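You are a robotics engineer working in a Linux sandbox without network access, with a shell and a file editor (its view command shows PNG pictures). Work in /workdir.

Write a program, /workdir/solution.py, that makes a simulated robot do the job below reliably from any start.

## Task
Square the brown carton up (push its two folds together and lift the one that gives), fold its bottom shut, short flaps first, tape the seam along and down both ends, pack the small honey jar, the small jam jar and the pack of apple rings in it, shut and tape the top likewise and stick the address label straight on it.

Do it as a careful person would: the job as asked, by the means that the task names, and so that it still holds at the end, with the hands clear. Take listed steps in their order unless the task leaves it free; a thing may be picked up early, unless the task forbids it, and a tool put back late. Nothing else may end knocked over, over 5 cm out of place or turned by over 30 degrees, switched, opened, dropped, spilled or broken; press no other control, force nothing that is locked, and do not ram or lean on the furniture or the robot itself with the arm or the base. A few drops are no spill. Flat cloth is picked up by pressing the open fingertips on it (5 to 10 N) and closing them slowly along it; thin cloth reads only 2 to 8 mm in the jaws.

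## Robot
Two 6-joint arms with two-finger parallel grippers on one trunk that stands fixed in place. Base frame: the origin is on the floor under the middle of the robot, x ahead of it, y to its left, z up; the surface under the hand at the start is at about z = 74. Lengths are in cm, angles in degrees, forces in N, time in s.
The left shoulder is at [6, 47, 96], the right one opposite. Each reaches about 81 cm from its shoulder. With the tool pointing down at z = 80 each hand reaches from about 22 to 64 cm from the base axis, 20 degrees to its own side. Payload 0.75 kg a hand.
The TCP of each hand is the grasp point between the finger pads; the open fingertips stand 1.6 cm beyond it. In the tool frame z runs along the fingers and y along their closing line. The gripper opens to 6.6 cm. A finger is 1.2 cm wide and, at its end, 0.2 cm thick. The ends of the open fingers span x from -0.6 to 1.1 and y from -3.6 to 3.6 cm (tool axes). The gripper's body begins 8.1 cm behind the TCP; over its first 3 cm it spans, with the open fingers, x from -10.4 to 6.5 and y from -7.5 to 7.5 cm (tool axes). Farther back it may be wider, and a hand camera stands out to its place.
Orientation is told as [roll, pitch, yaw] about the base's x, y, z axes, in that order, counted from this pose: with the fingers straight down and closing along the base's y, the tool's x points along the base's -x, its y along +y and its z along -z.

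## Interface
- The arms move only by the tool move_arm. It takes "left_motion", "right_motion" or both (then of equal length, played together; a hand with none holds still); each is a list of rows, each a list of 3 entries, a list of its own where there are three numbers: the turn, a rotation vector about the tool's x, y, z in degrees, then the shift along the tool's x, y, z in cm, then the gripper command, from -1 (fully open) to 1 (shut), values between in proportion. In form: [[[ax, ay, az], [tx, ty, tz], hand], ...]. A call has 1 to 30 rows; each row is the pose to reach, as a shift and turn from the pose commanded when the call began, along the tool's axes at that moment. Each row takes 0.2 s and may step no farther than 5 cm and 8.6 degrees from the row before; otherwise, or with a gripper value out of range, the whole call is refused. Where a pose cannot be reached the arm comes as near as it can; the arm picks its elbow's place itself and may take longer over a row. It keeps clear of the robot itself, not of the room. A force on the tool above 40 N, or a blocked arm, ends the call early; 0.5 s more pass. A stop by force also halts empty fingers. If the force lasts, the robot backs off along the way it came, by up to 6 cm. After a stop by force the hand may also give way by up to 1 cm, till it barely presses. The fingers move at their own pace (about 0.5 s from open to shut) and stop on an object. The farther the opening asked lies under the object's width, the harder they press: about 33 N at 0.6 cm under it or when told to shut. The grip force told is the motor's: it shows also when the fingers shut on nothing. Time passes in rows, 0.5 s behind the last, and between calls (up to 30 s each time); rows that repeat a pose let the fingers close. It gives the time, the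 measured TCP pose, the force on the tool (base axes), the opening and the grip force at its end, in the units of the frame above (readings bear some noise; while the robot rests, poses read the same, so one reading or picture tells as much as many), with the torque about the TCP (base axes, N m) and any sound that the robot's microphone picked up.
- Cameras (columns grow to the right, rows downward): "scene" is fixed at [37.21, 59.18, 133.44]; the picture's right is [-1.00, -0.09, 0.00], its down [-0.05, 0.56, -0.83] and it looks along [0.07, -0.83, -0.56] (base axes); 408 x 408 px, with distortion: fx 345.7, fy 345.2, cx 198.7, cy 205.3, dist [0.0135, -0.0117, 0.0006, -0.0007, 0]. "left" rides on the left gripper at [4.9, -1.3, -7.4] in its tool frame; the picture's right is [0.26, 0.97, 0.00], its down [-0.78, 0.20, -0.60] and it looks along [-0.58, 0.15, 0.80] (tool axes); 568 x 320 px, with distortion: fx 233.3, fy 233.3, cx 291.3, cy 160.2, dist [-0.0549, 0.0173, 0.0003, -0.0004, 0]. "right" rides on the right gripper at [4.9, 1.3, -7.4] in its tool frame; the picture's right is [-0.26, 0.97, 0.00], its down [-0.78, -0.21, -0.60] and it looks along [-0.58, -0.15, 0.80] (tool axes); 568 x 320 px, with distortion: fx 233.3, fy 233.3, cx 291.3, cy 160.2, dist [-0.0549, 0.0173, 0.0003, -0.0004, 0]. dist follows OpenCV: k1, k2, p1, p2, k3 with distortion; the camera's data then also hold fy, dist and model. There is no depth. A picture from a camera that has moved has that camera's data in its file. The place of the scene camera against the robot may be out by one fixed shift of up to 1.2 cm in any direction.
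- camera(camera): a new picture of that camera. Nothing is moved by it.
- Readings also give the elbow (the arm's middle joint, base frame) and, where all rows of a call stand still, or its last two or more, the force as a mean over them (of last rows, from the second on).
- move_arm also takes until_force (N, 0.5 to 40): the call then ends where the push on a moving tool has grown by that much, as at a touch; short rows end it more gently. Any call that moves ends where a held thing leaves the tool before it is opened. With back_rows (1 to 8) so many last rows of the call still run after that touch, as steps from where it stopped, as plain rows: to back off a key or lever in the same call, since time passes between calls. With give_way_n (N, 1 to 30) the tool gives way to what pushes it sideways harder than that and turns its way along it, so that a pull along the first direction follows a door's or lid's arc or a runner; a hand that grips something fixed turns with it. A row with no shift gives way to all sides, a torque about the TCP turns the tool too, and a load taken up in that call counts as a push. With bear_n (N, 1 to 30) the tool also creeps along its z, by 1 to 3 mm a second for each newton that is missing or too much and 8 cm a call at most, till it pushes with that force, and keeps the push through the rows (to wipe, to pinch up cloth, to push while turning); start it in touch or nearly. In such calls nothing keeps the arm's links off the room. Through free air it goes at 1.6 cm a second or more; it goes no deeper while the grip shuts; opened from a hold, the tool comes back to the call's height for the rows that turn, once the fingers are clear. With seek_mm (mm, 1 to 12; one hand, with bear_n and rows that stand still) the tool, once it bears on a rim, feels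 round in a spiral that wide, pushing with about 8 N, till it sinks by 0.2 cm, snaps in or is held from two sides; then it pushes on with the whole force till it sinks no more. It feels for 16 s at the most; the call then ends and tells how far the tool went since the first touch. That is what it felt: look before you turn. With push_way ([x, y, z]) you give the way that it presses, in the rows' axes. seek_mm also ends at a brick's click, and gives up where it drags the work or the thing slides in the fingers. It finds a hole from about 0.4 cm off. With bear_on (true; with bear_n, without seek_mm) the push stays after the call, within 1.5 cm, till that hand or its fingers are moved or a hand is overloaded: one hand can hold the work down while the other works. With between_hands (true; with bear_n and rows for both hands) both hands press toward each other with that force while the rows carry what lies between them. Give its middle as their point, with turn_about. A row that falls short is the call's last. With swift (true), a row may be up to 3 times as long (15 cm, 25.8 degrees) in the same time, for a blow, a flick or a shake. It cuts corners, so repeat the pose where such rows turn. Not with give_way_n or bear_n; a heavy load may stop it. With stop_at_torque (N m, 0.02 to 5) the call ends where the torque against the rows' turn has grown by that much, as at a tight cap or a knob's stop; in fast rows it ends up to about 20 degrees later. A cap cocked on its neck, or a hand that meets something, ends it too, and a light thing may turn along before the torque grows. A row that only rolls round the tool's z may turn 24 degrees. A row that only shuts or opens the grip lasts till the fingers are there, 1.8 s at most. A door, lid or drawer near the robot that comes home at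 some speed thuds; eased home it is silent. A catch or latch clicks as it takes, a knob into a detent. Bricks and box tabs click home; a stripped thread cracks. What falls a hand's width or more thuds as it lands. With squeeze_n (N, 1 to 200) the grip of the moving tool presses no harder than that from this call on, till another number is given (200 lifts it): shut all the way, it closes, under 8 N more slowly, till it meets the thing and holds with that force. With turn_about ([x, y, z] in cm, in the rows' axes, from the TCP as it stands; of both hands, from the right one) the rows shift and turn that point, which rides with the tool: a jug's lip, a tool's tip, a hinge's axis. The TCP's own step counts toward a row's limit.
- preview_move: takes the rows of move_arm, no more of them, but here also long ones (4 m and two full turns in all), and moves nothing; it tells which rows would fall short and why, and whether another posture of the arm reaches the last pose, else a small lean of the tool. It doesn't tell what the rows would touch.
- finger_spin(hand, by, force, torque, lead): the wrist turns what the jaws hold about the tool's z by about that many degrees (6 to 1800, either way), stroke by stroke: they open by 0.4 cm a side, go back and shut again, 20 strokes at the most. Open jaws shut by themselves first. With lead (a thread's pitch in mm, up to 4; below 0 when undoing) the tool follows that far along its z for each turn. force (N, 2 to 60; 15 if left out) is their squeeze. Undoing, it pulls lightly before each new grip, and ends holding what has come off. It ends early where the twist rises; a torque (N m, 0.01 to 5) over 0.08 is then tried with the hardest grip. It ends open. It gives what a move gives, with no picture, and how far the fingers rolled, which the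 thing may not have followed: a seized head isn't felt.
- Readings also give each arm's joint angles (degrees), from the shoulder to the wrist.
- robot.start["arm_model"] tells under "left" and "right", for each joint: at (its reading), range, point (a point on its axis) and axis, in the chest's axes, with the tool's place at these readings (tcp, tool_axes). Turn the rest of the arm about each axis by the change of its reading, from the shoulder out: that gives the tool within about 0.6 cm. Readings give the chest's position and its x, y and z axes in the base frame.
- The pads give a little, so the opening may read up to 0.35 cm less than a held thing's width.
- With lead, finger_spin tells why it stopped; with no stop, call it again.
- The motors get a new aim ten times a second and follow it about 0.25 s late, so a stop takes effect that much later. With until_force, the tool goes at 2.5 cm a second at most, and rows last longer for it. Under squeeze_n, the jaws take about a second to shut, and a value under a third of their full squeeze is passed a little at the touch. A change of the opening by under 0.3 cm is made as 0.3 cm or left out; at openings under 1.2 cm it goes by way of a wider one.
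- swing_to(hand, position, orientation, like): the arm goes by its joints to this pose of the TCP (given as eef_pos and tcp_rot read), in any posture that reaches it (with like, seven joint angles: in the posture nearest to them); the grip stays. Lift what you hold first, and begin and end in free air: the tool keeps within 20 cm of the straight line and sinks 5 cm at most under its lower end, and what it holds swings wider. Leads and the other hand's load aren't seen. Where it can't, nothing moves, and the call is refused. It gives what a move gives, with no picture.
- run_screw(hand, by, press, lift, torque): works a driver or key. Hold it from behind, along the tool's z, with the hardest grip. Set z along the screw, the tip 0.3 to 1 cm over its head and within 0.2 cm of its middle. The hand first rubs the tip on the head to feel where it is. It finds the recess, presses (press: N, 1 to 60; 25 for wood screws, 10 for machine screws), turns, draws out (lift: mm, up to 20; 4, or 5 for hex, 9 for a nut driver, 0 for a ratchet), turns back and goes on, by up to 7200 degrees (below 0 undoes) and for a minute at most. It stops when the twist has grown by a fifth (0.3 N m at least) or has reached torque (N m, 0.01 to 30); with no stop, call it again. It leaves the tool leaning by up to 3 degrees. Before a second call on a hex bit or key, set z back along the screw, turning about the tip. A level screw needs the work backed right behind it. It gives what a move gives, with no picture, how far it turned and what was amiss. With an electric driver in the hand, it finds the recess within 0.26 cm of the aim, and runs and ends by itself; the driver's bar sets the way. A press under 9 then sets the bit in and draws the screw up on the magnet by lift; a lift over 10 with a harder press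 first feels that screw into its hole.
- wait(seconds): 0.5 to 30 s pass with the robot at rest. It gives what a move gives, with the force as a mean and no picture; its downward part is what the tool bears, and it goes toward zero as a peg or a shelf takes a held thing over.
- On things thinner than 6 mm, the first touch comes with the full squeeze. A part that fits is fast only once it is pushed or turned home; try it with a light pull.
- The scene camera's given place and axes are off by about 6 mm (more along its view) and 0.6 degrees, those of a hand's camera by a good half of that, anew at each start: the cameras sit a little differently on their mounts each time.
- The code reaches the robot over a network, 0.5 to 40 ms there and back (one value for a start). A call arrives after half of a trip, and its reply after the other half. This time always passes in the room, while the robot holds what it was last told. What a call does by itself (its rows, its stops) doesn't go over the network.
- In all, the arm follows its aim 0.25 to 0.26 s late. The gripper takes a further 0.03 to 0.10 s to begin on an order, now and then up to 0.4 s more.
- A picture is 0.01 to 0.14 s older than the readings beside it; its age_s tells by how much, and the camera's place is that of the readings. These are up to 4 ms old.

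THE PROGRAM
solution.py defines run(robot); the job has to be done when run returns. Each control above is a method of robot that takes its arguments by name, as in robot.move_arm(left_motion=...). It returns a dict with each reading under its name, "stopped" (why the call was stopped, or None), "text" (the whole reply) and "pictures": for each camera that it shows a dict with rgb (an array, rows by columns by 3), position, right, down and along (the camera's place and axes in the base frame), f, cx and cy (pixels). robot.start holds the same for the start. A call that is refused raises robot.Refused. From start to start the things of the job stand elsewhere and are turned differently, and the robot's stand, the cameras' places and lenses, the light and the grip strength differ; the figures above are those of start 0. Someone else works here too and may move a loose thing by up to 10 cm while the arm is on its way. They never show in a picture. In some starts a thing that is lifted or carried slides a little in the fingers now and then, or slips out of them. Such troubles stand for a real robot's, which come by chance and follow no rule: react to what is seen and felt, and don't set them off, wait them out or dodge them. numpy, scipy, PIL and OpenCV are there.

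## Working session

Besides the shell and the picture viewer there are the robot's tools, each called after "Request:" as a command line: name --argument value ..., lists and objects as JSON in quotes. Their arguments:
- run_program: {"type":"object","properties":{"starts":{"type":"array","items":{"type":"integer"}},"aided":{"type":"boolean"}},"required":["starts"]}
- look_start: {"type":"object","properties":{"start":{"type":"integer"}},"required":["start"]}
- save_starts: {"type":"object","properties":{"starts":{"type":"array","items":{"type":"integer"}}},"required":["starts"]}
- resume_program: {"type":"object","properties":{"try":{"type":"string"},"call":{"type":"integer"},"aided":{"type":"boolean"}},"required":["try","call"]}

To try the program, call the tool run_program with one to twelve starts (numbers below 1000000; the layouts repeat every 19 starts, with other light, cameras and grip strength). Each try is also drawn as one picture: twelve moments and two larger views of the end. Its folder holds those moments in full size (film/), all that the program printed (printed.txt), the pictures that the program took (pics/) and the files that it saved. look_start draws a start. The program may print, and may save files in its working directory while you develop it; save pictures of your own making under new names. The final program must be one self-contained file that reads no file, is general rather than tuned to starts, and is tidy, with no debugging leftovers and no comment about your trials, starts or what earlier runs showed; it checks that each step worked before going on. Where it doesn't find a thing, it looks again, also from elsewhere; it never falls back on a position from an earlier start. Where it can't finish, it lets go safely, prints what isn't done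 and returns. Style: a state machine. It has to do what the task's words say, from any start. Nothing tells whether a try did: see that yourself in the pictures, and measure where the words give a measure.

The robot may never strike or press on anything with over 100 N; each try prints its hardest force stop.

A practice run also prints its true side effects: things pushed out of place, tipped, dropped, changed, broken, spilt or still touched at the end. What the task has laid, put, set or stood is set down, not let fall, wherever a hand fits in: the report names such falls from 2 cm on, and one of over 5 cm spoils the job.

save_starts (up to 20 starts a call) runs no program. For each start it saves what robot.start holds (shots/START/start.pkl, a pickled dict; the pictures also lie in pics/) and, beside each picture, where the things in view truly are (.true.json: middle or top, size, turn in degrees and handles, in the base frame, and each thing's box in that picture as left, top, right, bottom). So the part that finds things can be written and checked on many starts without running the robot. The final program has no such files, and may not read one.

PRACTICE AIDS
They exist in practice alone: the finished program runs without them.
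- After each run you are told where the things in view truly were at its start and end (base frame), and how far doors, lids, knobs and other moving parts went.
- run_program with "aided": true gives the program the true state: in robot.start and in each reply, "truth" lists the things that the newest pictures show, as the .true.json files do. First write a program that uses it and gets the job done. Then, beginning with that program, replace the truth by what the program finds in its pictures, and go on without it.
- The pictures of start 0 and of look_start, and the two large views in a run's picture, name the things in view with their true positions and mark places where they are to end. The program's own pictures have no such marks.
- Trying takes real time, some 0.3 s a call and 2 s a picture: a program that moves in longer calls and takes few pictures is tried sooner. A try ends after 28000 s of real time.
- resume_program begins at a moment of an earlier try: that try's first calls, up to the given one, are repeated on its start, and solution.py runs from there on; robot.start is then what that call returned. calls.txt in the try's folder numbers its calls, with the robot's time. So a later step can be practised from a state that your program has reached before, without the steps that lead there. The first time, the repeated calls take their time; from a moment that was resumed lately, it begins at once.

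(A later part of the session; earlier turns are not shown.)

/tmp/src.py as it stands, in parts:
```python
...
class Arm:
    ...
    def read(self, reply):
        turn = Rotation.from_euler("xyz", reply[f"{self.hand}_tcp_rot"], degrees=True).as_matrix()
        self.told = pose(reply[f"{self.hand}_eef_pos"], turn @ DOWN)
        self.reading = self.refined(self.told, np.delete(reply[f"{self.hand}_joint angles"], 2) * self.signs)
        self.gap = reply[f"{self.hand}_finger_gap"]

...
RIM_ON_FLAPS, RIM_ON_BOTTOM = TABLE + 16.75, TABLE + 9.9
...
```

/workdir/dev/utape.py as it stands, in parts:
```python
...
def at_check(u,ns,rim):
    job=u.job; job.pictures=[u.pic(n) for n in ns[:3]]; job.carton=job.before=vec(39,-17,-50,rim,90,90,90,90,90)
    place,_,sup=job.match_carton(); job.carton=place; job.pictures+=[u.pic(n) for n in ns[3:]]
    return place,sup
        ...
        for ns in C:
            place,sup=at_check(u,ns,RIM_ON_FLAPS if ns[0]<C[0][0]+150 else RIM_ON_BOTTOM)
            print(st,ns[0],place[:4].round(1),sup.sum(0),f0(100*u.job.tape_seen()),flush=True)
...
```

```bash
cd /workdir; cat dev/src/f_bench.py; cat dev/ulib.py
```

```text
# ---------------------------------------------------------------- getting about and finding things

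TABLE_TOP = (pose((40, 0, TABLE - 10)), vec(60, 100, 10), 0)
FURNITURE = [(pose((-10, 0, 60)), vec(25, 70, 23.5), 1.6),  # the robot's base
             (pose((6, -47, 86)), vec(0, 0, 6), 8.5),  # the foot of its right arm
             (pose((70, -12, TABLE), ry(22)) @ pose((10, 0, 15)), vec(10, 36, 20), 0)]  # the placard behind the work
WORK_ZONE = vec(40, -16, 82)

Hold = collections.namedtuple("Hold", "what pose least")  # what a hand holds, where it took it, and its least width


def supported(support, least=25, share=0.55):
    """Whether enough of an outline was found where the model puts it."""
    found, open_view = np.sum(support, axis=0)
    return found >= least and found >= share * open_view


def zone_round(place, span):
    return [(middle - span, middle + span) for middle in place[:2]]


def table_edge(pictures, inward, offsets, along):
    """At which of some offsets in a direction the pale table begins, judged at some places along its edge."""
    spots = along[:, None, None] * abs(np.cross(inward, Z)) + offsets[:, None] * inward + TABLE * Z
    steps, counts = 0, 10
    for picture in pictures:
        (inner, deeper, outer), seen = picture.project(np.array([spots + way * inward for way in (0.6, 3, -0.6)]))
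        shown = seen.all(0) & (picture.share("dark", inner) < 0.5)
        step = np.log((picture.sample(picture.rgb, inner) + 5) / (picture.sample(picture.rgb, outer) + 5))[..., 2]
        steps += (shown * np.clip(4 * step, -1, 1) * picture.share("pale", inner) * picture.share("pale", deeper)).sum(0)
        counts += shown.sum(0)
    if np.max(steps / counts) < 0.35:
        raise Trouble("the table's edge is not found")
    return offsets[np.argmax(steps / counts)]


def merit(result):
    """The samples of its outline that a fit has found, less those that it has missed."""
    found, open_view = np.sum(result[2], axis=0)
    return 2 * found - open_view


class Bench:
    """The robot together with what it knows of the things on the table."""

    def __init__(self, robot):
        self.rig = Rig(robot)
        self.arms = self.rig.arms
        self.eyes = Eyes(self.rig)
        self.perches = {}
        self.near_edge, self.right_edge = 20, -66  # of the table; until they are seen, those that leave the arms least room
        self.places = {}  # of the things, by name
        self.carton = None  # the carton's place as the last step should have left it,
        self.before = None  # and as it was last seen
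        self.pictures = []  # in which it was last seen
        self.doubted = None  # its place when a glance last failed to confirm it
        self.lost = set()  # things that are no longer at their places
        self.astray = set()  # goods that have slipped from a hand or are not found standing
        self.contents = []  # the solids of what is packed, in the carton's frame
        self.holds = {}  # by hand

    @property
    def lying(self):
        return len(self.carton) == 4

    @property
    def frame(self):
        """Of the lying carton the middle as it lay flat, of the standing one the middle of its rim."""
        return planar(*self.carton[:3 if self.lying else 4])

    # ------------------------------------------------------------ room to move

    def counter(self):
        """The counter that abuts the table on the right, with what stands on it, and the low stand in front of it."""
        corner = pose((self.near_edge, self.right_edge, 0))
        return [(corner @ pose((60, -30, 90)), vec(30, 30, 45), 1.5), (corner @ pose((14, -30, 60)), vec(16, 30, 30), 0)]

    def solids(self, without=()):
        return FURNITURE + self.counter() + [solid for thing in THINGS if thing.name in self.places and thing not in without
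                                             for solid in thing.solids(self.places[thing.name])]

    def carton_solids(self):
        return [] if self.carton is None else [carton_solid(carton_model(self.carton))]

    def room(self, hand, poses, solids, gap=OPEN):
        """The least room that a hand has at some poses; six degrees of reach count as a centimetre."""
        slack = min(self.arms[hand].slack(M) for M in poses) / 6
        return slack if slack < -1 else min(slack, clearance(np.vstack([apply(M, hand_points(gap)) for M in poses]), solids))

    def travel(self, hand, way):
        other = self.arms[HANDS[hand == "left"]]
        M, joints, _ = other.chain(other.q)
        fore = pose((joints[2] + joints[3]) / 2, aim(joints[3] - joints[2], Z + X))
        body = [(M @ pose((-3, 0, -14)), vec(10, 7.5, 6.5), 1), (M @ pose((0, 0, -3)), vec(2, 4, 4.6), 1), (fore, vec(0, 0, 15), 5)]
        self.rig.travel(hand, way, [TABLE_TOP] + self.solids() + self.carton_solids() + body)

    def open_air(self, hand, M, floor=93):
        """Whether a pose is easy to take and well above everything on the table."""
        arm = self.arms[hand]
        q, points = arm.solve(M), apply(M, hand_points())
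        return (arm.margin(q) > 8 and q[4] > 20 and np.all(points > (16, -66, floor)) and points[:, 0].max() < 60
                and clearance(points, self.counter()) > 3)

    def choose_perches(self, scene):
        """For each idle hand a pose from which it sees the work without hiding it from the scene camera."""
        zone = cv2.convexHull(scene.project(grid([26, 56], [-38, 0], [TABLE, 91]))[0].astype(np.float32))
        for hand, ys in (("left", (36, 44, 52)), ("right", (-28, -34))):
            arm, options = self.arms[hand], []
            for offset in grid([-20, -10, 0, 10], ys, [22, 30, 38, 46]):
                for roll in heading(offset) + vec(40, 90, 140):
                    M = self.eyes.viewpoint(hand, WORK_ZONE, offset, roll)
                    if self.open_air(hand, M, 98):
                        q = arm.solve(M)
                        pixels = scene.project(np.vstack([arm.body(q), np.linspace(arm.shoulder, arm.chain(q)[1][2], 12)]))[0]
                        inside = vec(*(cv2.pointPolygonTest(zone, (float(u), float(v)), True) for u, v in pixels))
                        options.append((np.maximum(inside + 12, 0).mean() + np.linalg.norm(offset) / 20 + abs(q[[3, 5]]).sum() / 300, M))
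            self.perches[hand] = min(options, key=lambda option: option[0])[1]

    def perched(self, hand):
        return np.all(vec(*distance(self.arms[hand].tool, self.perches[hand])) < (5, 12))

    def park(self, *hands):
        for hand in hands:
            if not self.perched(hand):
                self.travel(hand, [self.perches[hand]])
            if self.arms[hand].jaws != OPEN:
                self.rig.go(hand, jaws=OPEN, hold=1, squeeze_n=200)

    def withdraw(self, hand):
        """Draw an empty hand back and up from whatever it touches."""
        M = self.arms[hand].tool
        if apply(M, hand_points())[:, 2].min() < 96:
            self.rig.go(hand, [M, shifted(backed(M, 2), Z), shifted(backed(M, 5), 8 * Z)], 0, step=1.5)

    # ------------------------------------------------------------ holding

    def miss(self, hand):
        """Where a hand's fingertips are, from where they were sent."""
        arm = self.arms[hand]
        return apply(arm.tool, Z * TIP) - apply(arm.goal, Z * TIP)

    def grip(self, hand, what, squeeze, least, most):
        """Shut a hand on something of a known width."""
        self.holds[hand] = Hold(what, self.arms[hand].goal, least)
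        self.rig.go(hand, jaws=0, hold=6, squeeze_n=squeeze)
        if self.arms[hand].gap > most:
            self.release(hand, OPEN)
            raise Trouble(f"the {hand} hand has not met the {what} as it should")
        self.check_grip(hand)

    def holding(self, hand):
        return hand in self.holds and self.arms[hand].gap >= self.holds[hand].least

    def check_grip(self, hand):
        if not self.holding(hand):
            raise Trouble(f"the {hand} hand, open by {self.arms[hand].gap} cm, does not hold the {self.holds[hand].what}")

    def release(self, hand, jaws):
        del self.holds[hand]
        self.rig.go(hand, jaws=min(jaws, OPEN), hold=3, squeeze_n=200)

    # ------------------------------------------------------------ looking

    def look(self):
        """Pictures from the scene camera and from each hand that rests on its perch."""
        return [self.eyes.take(eye) for eye in ["scene"] + [hand for hand in HANDS if self.perched(hand)]]

    def views(self, hand, target, count, reach=(34, 44), side=Z, scatter=0, slant=45):
        """Pictures of a target's side from postures that differ as much as they can."""
        arm, chance, options = self.arms[hand], self.eyes.chance, []
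        floor = 93 if self.carton is None or self.lying and self.carton[3] < 20 else 102
        for _ in range(900):
            offset = rz(chance.uniform(0, 360)) @ ry(chance.uniform(0, slant)) @ Z * chance.uniform(*reach)
            M = self.eyes.viewpoint(hand, target + scatter * chance.uniform((-1, -1, 0), (1, 1, 0)), offset, chance.uniform(0, 360))
            if unit(offset) @ side > 0.4 and self.open_air(hand, M, floor):
                options.append((M, arm.solve(M) * (2, 1, 1, 1, 1.5, 0.4)))
        chosen = options[:1]
        while 0 < len(chosen) < count:
            chosen.append(max(options, key=lambda option: min(np.linalg.norm(option[1] - q) for _, q in chosen)))
        pictures = []
        for M, _ in sorted(chosen, key=lambda option: option[1][5]):
            self.travel(hand, [M])
            pictures.append(self.eyes.take(hand))
        return pictures

    def find_flat(self, pictures):
        """The place of the flat carton, or None."""
        place, _, support = max((fit(CARTON, lying_carton, place, (3, 3, 8), pictures, reaches=(22, 14, 9, 6, 4, 3))
                                 for place in search(CARTON, lying_carton, ((30, 66), (-40, 10)), range(-150, -29, 10), pictures)), key=merit)
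        return place if supported(support, 50) else None

    def fit_carton(self, guess):
        if len(guess) == 4:
            return fit(CARTON, lying_carton, guess, (2, 2, 5, 10), self.pictures)
        guess = np.r_[guess[:3], RIM_ON_BOTTOM if on_bottom(guess) else RIM_ON_FLAPS, guess[4:]]
        return fit(CARTON, standing_carton, guess, (2, 2, 5, 0.15, 3, 10, 10, 10, 10), self.pictures)

    def match_carton(self):
        """The best fit of the carton: it is as the last step should have left it, or as before, or somewhere around."""
        guesses = [self.carton] + ([] if np.array_equal(self.carton, self.before) else [self.before])
        best = max(map(self.fit_carton, guesses), key=merit)
        if supported(best[2], share=0.7):
            return best
        if self.lying:
            guesses += [np.r_[self.carton[:3], corner] for corner in (2, 25, 50, 90) if abs(corner - self.carton[3]) > 12]
        starts = [np.r_[start, guess[3:]] for guess in guesses
                  for start in search(CARTON, lambda place: carton_model(np.r_[place, guess[3:]]), zone_round(guess, 15),
                                      guess[2] + np.arange(-90, 90, 15), self.pictures, 2)]
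        return max(best, *map(self.fit_carton, starts), key=merit)

    def find_carton(self):
        """Renew the carton's place. If it does not show, and the hands are idle, they look for it from other sides."""
        self.pictures = self.look()
        place, _, support = self.match_carton()
        if not supported(support) and all(map(self.perched, HANDS)):
            self.pictures = []
            for hand in HANDS:
                self.pictures += self.views(hand, vec(*self.carton[:2], 82), 2)
                self.park(hand)
            place, _, support = self.match_carton()
        if not supported(support):
            raise Trouble("the carton is not found")
        if len(place) > 4 and not -160 < place[2] < 20:
            place = np.r_[place[:2], wrap(place[2] + 70, 180) - 70, place[3:5], np.roll(place[5:], 2)]
        self.carton, self.before = place, place.copy()

    def confirm_carton(self, leeway=1.2):
        """See by a glance that the carton is as it should be. A doubt that a good look has laid to rest is not raised again."""
        self.pictures = self.look()
        place, _, support = self.fit_carton(self.carton)
        off = np.any(abs(place - self.carton)[:4] > vec(1, 1, 4, 6) * leeway) or not supported(support, 0, 0.45)
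        known = self.doubted is not None and len(self.doubted) == len(place) and np.all(abs(self.doubted - self.carton)[:4] < (0.7, 0.7, 2, 5))
        if off and support[:, 1].sum() > 40 and not known:
            self.doubted = self.carton.copy()
            raise Trouble("the carton is not as it should be")

    def approach(self, hand, way):
        """Bring a hand to the start of a way at the carton, which may have been moved meanwhile."""
        self.travel(hand, way)
        self.confirm_carton()

    def gone(self, thing):
        """Whether the latest pictures show that a thing is no longer at its place."""
        before = self.places[thing.name]
        pictures = self.unhidden(self.pictures, before)
        if not pictures:
            return False
        place, _, support = fit(thing.parts, thing.model, before, (1, 1, 5, 0.1), pictures, reaches=(6, 4, 3))
        shares = [found / open_view for found, open_view in support if open_view >= 12]
        return bool(shares) and (max(shares) < 0.55 or np.linalg.norm(place[:2] - before[:2]) > 1.5)

    def unhidden(self, pictures, place):
        """Those pictures in which the carton does not stand in the way to a place."""
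        target = vec(*place[:2], TABLE + 5)
        solids = carton_panels(carton_model(self.carton)) if self.in_carton(place) else self.carton_solids()
        return [picture for picture in pictures if not solids or clearance(np.linspace(target, picture.pose[:3, 3], 40), solids) > 1.5]

    def in_carton(self, place):
        return self.carton is not None and on_bottom(self.carton) and np.all(abs(apply(inverse(self.frame), (*place[:2], 0))[:2]) < (10, 7))

    def refine(self, thing, place, pictures, spread=(1.5, 1.5, 10, 0.4), reaches=(9, 6, 4, 3, 3)):
        """The thing's place near the given one, how well the pictures show it there, and their support."""
        pictures = self.unhidden(pictures, place) or pictures
        place, _, support = fit(thing.parts, thing.model, place, spread, pictures, reaches=reaches)
        alike = np.mean([likeness(picture, thing.parts, thing.model(place), np.zeros((1, 3))) for picture in pictures])
        return place, max(alike, 0) * support[:, 0].sum(), support

    def best_match(self, thing, zone, pictures):
        """The place in a zone at which the pictures best show a thing, and how well they do. No two goods share a place."""
        others = [self.places[name] for name in set(PACKING) & set(self.places) - self.lost - {thing.name}]
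        taken = [place[:2] for place in others + [apply(self.frame, M[:3, 3]) for M, _, _ in self.contents] if thing.name in PACKING]

        def best(starts):
            options = (self.refine(thing, np.r_[start, thing.foot], pictures) for start in starts)
            return max(((place, quality * all(np.linalg.norm(place[:2] - spot) > 4 for spot in taken)) for place, quality, _ in options),
                       key=lambda option: option[1])

        place = best(thing.likely_places(zone, pictures, len(taken)))[0]
        return best(place[:3] + rz(place[2]) @ shift for shift in (0 * X, 2.5 * X, -2.5 * X, 2.5 * Y, -2.5 * Y, 180 * Z))

    def find_things(self, things, hand):
        """Look for things where they were last or where such things stand, then all over the table."""
        missing = list(things)
        for attempt in range(3):
            known = [self.places[thing.name][:2] for thing in missing if thing.name in self.places]
            target = np.mean(known or np.transpose(missing[0].zone), axis=0)
            pictures = [self.eyes.take("scene")] + self.views(hand, vec(*target, 78), 4, (32 + 4 * attempt, 40 + 4 * attempt))
            for thing in list(missing):
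                zone = zone_round(self.places[thing.name], 15) if thing.name in self.places else thing.zone
                place, quality = self.best_match(thing, WHOLE_TABLE if attempt == 2 else zone, pictures)
                if quality > thing.quality:
                    self.places[thing.name] = place
                    self.lost.discard(thing.name)
                    missing.remove(thing)
            self.park(hand)
            if not missing:
                return
        self.astray |= {thing.name for thing in missing} & set(PACKING) & set(self.places)
        raise Trouble("not found: " + ", ".join(thing.name for thing in missing))

    def best_kind(self, kinds, zone, pictures):
        """Of the ways in which a thing may lie, the one that the pictures best show in a zone; its place, and whether to believe it."""
        kind, place, quality = max(((kind, *self.best_match(kind, zone, pictures)) for kind in kinds), key=lambda option: option[2])
        return kind, place, quality > kind.quality

    def find_fallen(self, kinds, hand):
        """Look all around where a thing fell, then closely at the likeliest spot. Returns which of its kinds lies there."""
        place = self.places[kinds[0].name]
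        for span, count in ((32, 7), (5, 4)):
            pictures = [self.eyes.take("scene")] + self.views(hand, vec(*place[:2], 78), count, scatter=span / 2)
            zone = [np.clip(ends, *limits) for ends, limits in zip(zone_round(place, span), WHOLE_TABLE)]
            kind, place, found = self.best_kind(kinds, zone, pictures)
        if not found:
            raise Trouble(f"the fallen {kind.name} is not found")
        self.places[kind.name] = place
        return kind

    def close_look(self, thing, hand):
        """Renew a thing's place from the hand that hovers over it. Returns by how much that moves it."""
        before = self.places[thing.name]
        pictures = [self.eyes.take("scene"), self.eyes.take(hand)]
        place, _, support = self.refine(thing, before, pictures, (1, 1, 5, 0.1), (14, 9, 6, 4, 3))
        if not supported(support[-1:], 7, 0.6 if thing is JAM else 0.35):  # any pale edge passes for a white lid
            self.find_things([thing], hand)
            raise Trouble(f"the {thing.name} had to be looked for anew")
        self.places[thing.name] = place
        return planar(*place) @ inverse(planar(*before))

    def tape_seen(self):
        """For spots along the tape's track, from the near wall over the top to the far wall: whether they differ from the card beside them."""
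        track = np.r_[-13.3, -11.6, np.linspace(-9, 9, 10), 11.6, 13.3]
        u = np.clip(track, -10.35, 10.35)
        spots = np.stack(np.broadcast_arrays(u[:, None], vec(-4.2, -1, 1, 4.2), (CARD + abs(u) - abs(track))[:, None]), -1)
        normals = np.where((abs(track) > 10.35)[:, None], np.sign(u)[:, None] * X, Z)
        contrast = np.zeros(len(track))
        for picture in self.pictures:
            pixels, seen = picture.project(apply(self.frame, spots))
            rays = apply(inverse(self.frame), picture.pose[:3, 3]) - spots[:, 0]
            facing = (rays * normals).sum(1) > 0.12 * np.linalg.norm(rays, axis=1)
            light = np.log(picture.sample(picture.rgb, pixels) + 5)
            light -= light.mean(2, keepdims=True)
            differences = np.linalg.norm(light[:, [1, 2]] - light[:, [0, 3]], axis=2).min(1)
            contrast = np.maximum(contrast, differences * (facing & seen.all(1) & (picture.share("dark", pixels).max(1) < 0.5)))
        return contrast
"""U('083_start307'): the pictures of an unaided FINAL run, calibrated as the program would (wrist postures guessed as it chooses them)"""
exec(open('/workdir/dev/vlib.py').read())
ST0=pickle.load(open('/workdir/shots/0/start.pkl','rb'))
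class U:
    Refused=KeyError
    def __init__(s,run,calib=True):
        s.dir='/workdir/runs/%s/pics/'%run; s.run=run
        s.files={}
        for f in glob.glob(s.dir+'*.png'):
            n,e=os.path.basename(f)[:-4].split('_')
            if int(n): s.files[int(n)]=e
        s.start=dict(ST0); s.job=job=Job(s); job.rig.wait=lambda t:None
        s.n=1; job.choose_perches(job.eyes.take('scene')); s.read={}; s.perch={}
        for n in sorted(s.files):
            h=s.files[n]
            if h=='scene': continue
            a=job.arms[h]; M=camera_pose(s.data(n,False))@inverse(job.eyes.mount[h])
            try: q=a.posture([M])
            except Trouble: q=a.solve(M,a.q)
            s.read[n]=a.reading=q
        s.ns=sorted(s.files)
        if calib:
            f='/workdir/runs/%s/calib.pkl'%run
            ns=s.ns[1:21]; P=[s.pic(n) for n in ns]
            if not os.path.exists(f):
                place=next(p for p in (job.find_flat([p]) for p in P[:3]) if p is not None)
                place,sup=job.eyes.calibrate(CARTON,lying_carton,place,P); pickle.dump((place,sup,job.eyes.errors),open(f,'wb'))
            s.place,s.sup,job.eyes.errors=pickle.load(open(f,'rb')); job.carton=job.before=np.r_[s.place,2]
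    def data(s,n,rgb=True):
        b=s.dir+'%03d_%s'%(n,s.files[n]); d=json.load(open(b+'.json')) if os.path.exists(b+'.json') else json.load(open(s.dir+'000_scene.json'))
        if rgb: d['rgb']=cv2.imread(b+'.png')[...,::-1]
        return d
    def camera(s,camera): return dict(pictures={camera:s.data(s.n)})
    def pic(s,n,flip=False):
        s.n=n; h=s.files[n]
        if h!='scene': s.job.arms[h].reading=Arm.flipped(s.read[n]) if flip else s.read[n]
        p=s.job.eyes.take(h); p.n=n; return p
    def pics(s,a,b): return [s.pic(n) for n in s.ns if a<=n<=b]
```

```bash
cd /workdir; python3 dev/utape.py 087 413 415
```

```text
413 619 [ 38.6 -17.8 -52.1  90.7] [368 396] (45 44 62 58 57 8 0 59 58 51 1 3 24 24)
413 697 [ 38.9 -17.3 -51.3  90.7] [347 373] (45 42 62 57 55 58 58 57 58 52 1 3 26 24)
413 775 [ 38.9 -16.9 -51.3  83.7] [176 286] (1 1 43 47 46 48 46 32 3 1 4 18 2 1)
413 853 [ 38.9 -16.6 -50.6  83.7] [169 284] (1 0 25 31 25 27 22 13 5 5 5 19 0 1)
413 933 [ 39.1 -16.4 -50.   83.7] [170 279] (2 2 39 43 36 39 34 18 4 3 24 22 1 1)
413 1011 [ 39.1 -15.9 -49.7  83.7] [166 282] (1 2 14 17 50 47 46 42 39 32 20 21 1 1)
413 1590 [ 39.9 -17.4 -48.7  83.7] [290 285] (17 21 61 58 56 57 56 57 56 57 52 50 27 25)
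415 509 [ 38.  -21.6 -48.1  90.9] [327 349] (58 66 67 61 59 60 60 60 60 49 0 5 28 27)
415 588 [ 38.3 -21.5 -48.5  90.8] [325 350] (61 55 60 60 59 60 59 60 59 48 1 7 29 23)
415 666 [ 38.6 -21.1 -49.9  83.8] [173 287] (1 1 34 4 2 2 4 1 1 2 2 3 1 1)
415 742 [ 38.9 -20.8 -50.8  83.9] [173 284] (3 1 34 13 5 3 4 5 9 14 20 22 0 1)
415 1063 [ 36.8 -19.6 -45.7  83.8] [285 282] (36 37 64 62 61 63 62 63 62 63 63 62 44 46)
```

View /workdir/view/a.png

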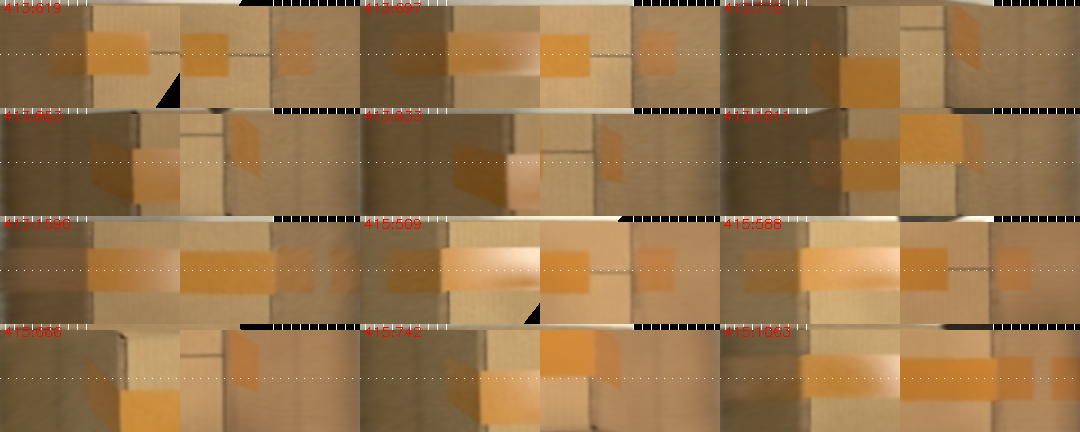

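```bash
cd /workdir; python3 - <<'E'
s=open('dev/utape.py').read()
s=s.replace("place,sup=at_check(u,ns,RIM_ON_FLAPS if ns[0]<C[0][0]+150 else RIM_ON_BOTTOM)","i=C.index(ns); bottom=all(C[j+1][0]-C[j][0]<170 for j in range(i))\n            place,sup=at_check(u,ns,RIM_ON_FLAPS if bottom else RIM_ON_BOTTOM)")
open('dev/utape.py','w').write(s)
E
python3 dev/utape.py 087 413 415; cat dev/src/e_poses.py
```

```text
413 619 [ 38.6 -17.8 -52.1  90.7] [368 396] (45 44 62 58 57 8 0 59 58 51 1 3 24 24)
413 697 [ 38.9 -17.3 -51.3  90.7] [347 373] (45 42 62 57 55 58 58 57 58 52 1 3 26 24)
413 775 [ 38.8 -17.  -51.3  90.7] [338 369] (37 46 66 60 60 57 58 60 60 58 1 2 31 31)
413 853 [ 38.9 -16.6 -50.8  90.7] [342 351] (41 43 61 60 60 61 62 56 57 50 1 2 38 33)
413 933 [ 39.1 -16.4 -49.9  90.7] [333 359] (40 46 62 58 57 57 58 61 56 50 1 2 31 30)
413 1011 [ 39.2 -15.9 -49.9  90.7] [335 359] (32 36 64 60 61 58 59 57 56 56 56 50 29 27)
413 1590 [ 39.9 -17.4 -48.7  83.7] [290 285] (17 21 61 58 56 57 56 57 56 57 52 50 27 25)
415 509 [ 38.  -21.6 -48.1  90.9] [327 349] (58 66 67 61 59 60 60 60 60 49 0 5 28 27)
415 588 [ 38.3 -21.5 -48.5  90.8] [325 350] (61 55 60 60 59 60 59 60 59 48 1 7 29 23)
415 666 [ 38.6 -21.  -49.6  90.8] [324 359] (54 52 70 63 61 62 62 62 61 55 1 5 32 30)
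415 742 [ 38.9 -20.8 -50.6  90.8] [318 351] (59 56 66 61 62 61 61 62 59 58 57 53 30 26)
415 1063 [ 36.8 -19.6 -45.7  83.8] [285 282] (36 37 64 62 61 63 62 63 62 63 63 62 44 46)
# ---------------------------------------------------------------- hand poses, in the carton's frame

HALF_OPEN = 4.0


def leaning(lean, toward, camera):
    """Fingers down, then leaned to point toward a direction, with the hand's camera on a given side."""
    return aim(-Z * cos(lean) + toward * sin(lean), camera)


def flank(point, R, back, side=1):
    """The tool pose in which the fingers' narrow edge touches a point some way back from their tips."""
    return pose(point - R @ vec(side * (0.6 + 0.34 * back), 0, TIP - back), R)


def fold_stop(corner, lean=20, slide=0.0):
    """The left hand as a stop for the fold that stays on the table. It leans away from the rising wall."""
    lean = np.interp(corner, [45, 85, 95], [lean, 42, 47])
    return flank(vec(slide - 16.8, 0, 0.15 + 1.2 * sin(lean) + 0.4 * ramp(corner, 45, 55)), leaning(lean, X, -X), 0, -1)


def fold_lift(corner, slide=0.0):
    """The right hand on the fold that rises. Near upright it presses from above, so that the tube does not slide away."""
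    fold = vec(slide + 2.8 + 14 * cos(corner) + CARD * sin(corner), 0, 0.2 + 14.45 * sin(corner))
    R = leaning(np.interp(corner, [8, 30, 85, 95, 112, 130], [26, 20, -22, -35, -35, -25]), -X, X)
    return flank(fold, R, np.interp(corner, [5, 30, 85, 95], [0, 1.6, 1.6, 2.1]), -1)


def flap_pinch(turn):
    """The way in which the right hand takes the uppermost bottom flap of the lying tube."""
    return [tip(vec(0, -6.7, 14.5) - back * rz(turn) @ Y, rz(turn) @ rx(-dip) @ aim(Y, X)) for dip, back in ((25, 7.5), (12, 3.5), (0, 0))]


def flap_edge(hinge, out, angle):
    """The outer corner of a flap's free edge; out is the direction in which its wall faces."""
    return hinge + FLAP * (Z * cos(angle) - out * sin(angle)) + CARD * (out * cos(angle) + Z * sin(angle))


def short_hook(end, angle):
    """The shut right hand hooked over the short flap at an end (1 or -1)."""
    out, lean = X * end, np.interp(angle, [62, 104], [50, 0])
    slope = max(lean + 17, angle)
    point = flap_edge(out * 10 - Z * 0.38, out, angle) + 2.2 * (out * sin(slope) - Z * cos(slope)) + 0.2 * (out * cos(angle) + Z * sin(angle))
    return tip(point, leaning(lean, out, -Y))


def shorts_hold(height, u=-5.0):
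    """The open right hand with a fingertip on each short flap."""
    R = leaning(18, -X, -Y)
    return tip(vec(u, -2.8, height) - 3.4 * R[:, 1] * np.sign(R[2, 1]), R)


def long_ramp(side, angle):
    """A shut hand lying across the long flap of a side (1 or -1) like a ramp that wedges it inward."""
    ahead = unit(vec(side, -side, 0))
    R = leaning(90 - np.interp(angle, [42, 58, 80], [0, 16, 32]), ahead, -Z - ahead)
    return flank(flap_edge(vec(-7.7, 7, 0) if side > 0 else vec(3.5, -7, 0), Y * side, angle), R, 2.2)


def longs_hold(angle):
    """The left hand with a fingertip on each long flap, and its opening."""
    M = tip(vec(-6, 0, 5.1 * cos(angle) + CARD * sin(angle)), aim(X - 1.3 * Z, -Z))
    return M, min(2 * (7 - 5.1 * sin(angle) + CARD * cos(angle)) - 0.4, OPEN)


def side_hold(height, w=5.5):
    """The shut left hand on the top, beside the tape gun's track."""
    return tip(vec(-2, w, height), aim(unit(X - Y) - Z, -Z))


def corner_grip(end, pitch, away=0.0):
    """An open hand astride an upright edge, in the frame of the point that the carton is turned about."""
    inward = end * unit(Y - X)
    return tip(end * vec(8.02, -5.02, 0) - inward * (away + 0.8 * max(sin(pitch), 0)), aim(inward * cos(pitch) - Z * sin(pitch), Z))


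NOSE = vec(14.2, -5.1, 0)  # the gun's roller, in the frame of the gun's middle
GUN_GRIP = tip(vec(-4.4, -1.72, -0.9), aim(-Z, X))
GUN_POINTS = np.vstack([apply(pose((0, 0, -2.9)), part.points[::3]) for part in GUN.parts])
HANGING = vec(55, 0, 0, 0, 0)


def gun_in_hand(seat):
    """The gun's pose in the tool frame, from the angle by which it has swung down between the fingertips,
    how far it has slid along and across its handle, and its two small turns."""
    hang, along, across, roll, turn = seat
    return about(vec(0, 0, 1.2), -Y, hang) @ inverse(GUN_GRIP) @ twist(vec(along, 0, across, roll, 0, turn))


def handle_grip(G, along, lean):
    """A hand on the handle of the gun that lies at G. Its camera is on that side of the handle which has to end up behind."""
    ahead = unit(G[:3, 0] * (1, 1, 0))
    return tip(apply(G, (along, -1.72, 2.9)) - 0.5 * Z, leaning(lean, ahead, -ahead * G[2, 2]))


def gun_at(u, z, tilt):
    """The gun with its roller over the seam; with no tilt it hangs straight down."""
    R = np.column_stack([-Z, X, -Y]) @ rz(tilt)
    return pose(vec(u, 0, z) - R @ NOSE, R)


def grasp(top, yaw, lean, depth):
    """A hand that takes a thing from above, with its fingertips some way below the thing's top."""
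    return pose(top, rz(yaw)) @ tip(-depth * Z, ry(lean) @ DOWN)


def jar_grip(lean, camera, roll):
    """In a jar's own frame, a hand that takes it from the side which is up when it lies; its camera is on one side (1 or -1) of the fingers."""
    return pose(4 * Z, rz(roll) @ leaning(lean, X, camera * X + camera * Z))


# For each of the goods: its height, its width in the jaws, the squeeze that it takes, and where it goes in the
# carton: u, w and yaw, the lean of the hand that holds it, and the tilt that keeps that hand off the flaps.
Good = collections.namedtuple("Good", "height width squeeze u w yaw lean tilt")
PACKING = {HONEY.name: Good(6.8, 4.7, 15, -4.6, 3.8, 0, -4, 11),
           JAM.name: Good(6.8, 4.7, 15, -3.7, -1.9, 8, 12, 10.5),
           PACK.name: Good(7.0, 4.5, 8, 3.9, 1.1, -7, 0, -8)}


def packed_foot(good):
    """A thing's pose as it touches the carton's floor."""
    return pose((good.u, good.w, 2.4 * abs(sin(good.tilt)) - 9.05), rz(good.yaw + 90) @ rx(good.tilt))


def packed_grasp(good):
    """The right hand as it stands a thing on the carton's floor."""
    return packed_foot(good) @ grasp(good.height * Z, 0, good.lean, 2.2)


# The stages of a stroke with the tape gun: the roller's u and z, the gun's tilt, and the push along u and z.
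TO_WALL = [(15, 3, -40, 0, 0), (13, -2.1, -62, 0, 0)]
ON_WALL = [(11.5, -2.1, -62, 0, 0), (11.5, -2.1, -62, -6, 0)]
UP_WALL = [(11.5, -1.5, -68, -5, 4), (11.5, 0.5, -68, -5, 4)]
ONTO_TOP = [(10.3, 2.2, -45, -5, 1), (9.3, 1.7, -25, -4, -4), (7, 1.5, -10, -3, -7), (2, 1.5, -10, -3, -9)]
ALONG_TOP = [(-4, 1.5, 0, -2, -8), (-9.3, 1.5, 25, -1, -7)]
OVER_EDGE = [(-10.8, 1.4, 45, 0, -6), (-11.4, 0.4, 60, 5, -5)]
DOWN_WALL = [(-11.5, -0.4, 69, 8, -3), (-11.5, -2, 69, 8, -2), (-11.5, -4.3, 64, 8, -1)]
CUT = [(-10.35 - max(1.15, 2.3 * cos(tilt) - 1.3 * sin(tilt)), -4.6, tilt, 4, -2) for tilt in (55, 45, 35, 25)]
AWAY = [(-15, -5, 20, 0, 0), (-16, 8, 0, 0, 0)]

LABEL_SPOT = pose((0, 3.3, CARD))  # in the label's own frame, x runs from its free end to its far end
LABEL_PINCH = tip(vec(-3.3, 0, 0), aim(X * cos(20) - Z * sin(20), Y))  # one finger over and one under the free end


def label_press(x, height=0.0):
    """The right hand with its fingertips side by side on the label."""
    return tip(vec(x, 0, height + 0.1), leaning(10, -X, X))
```

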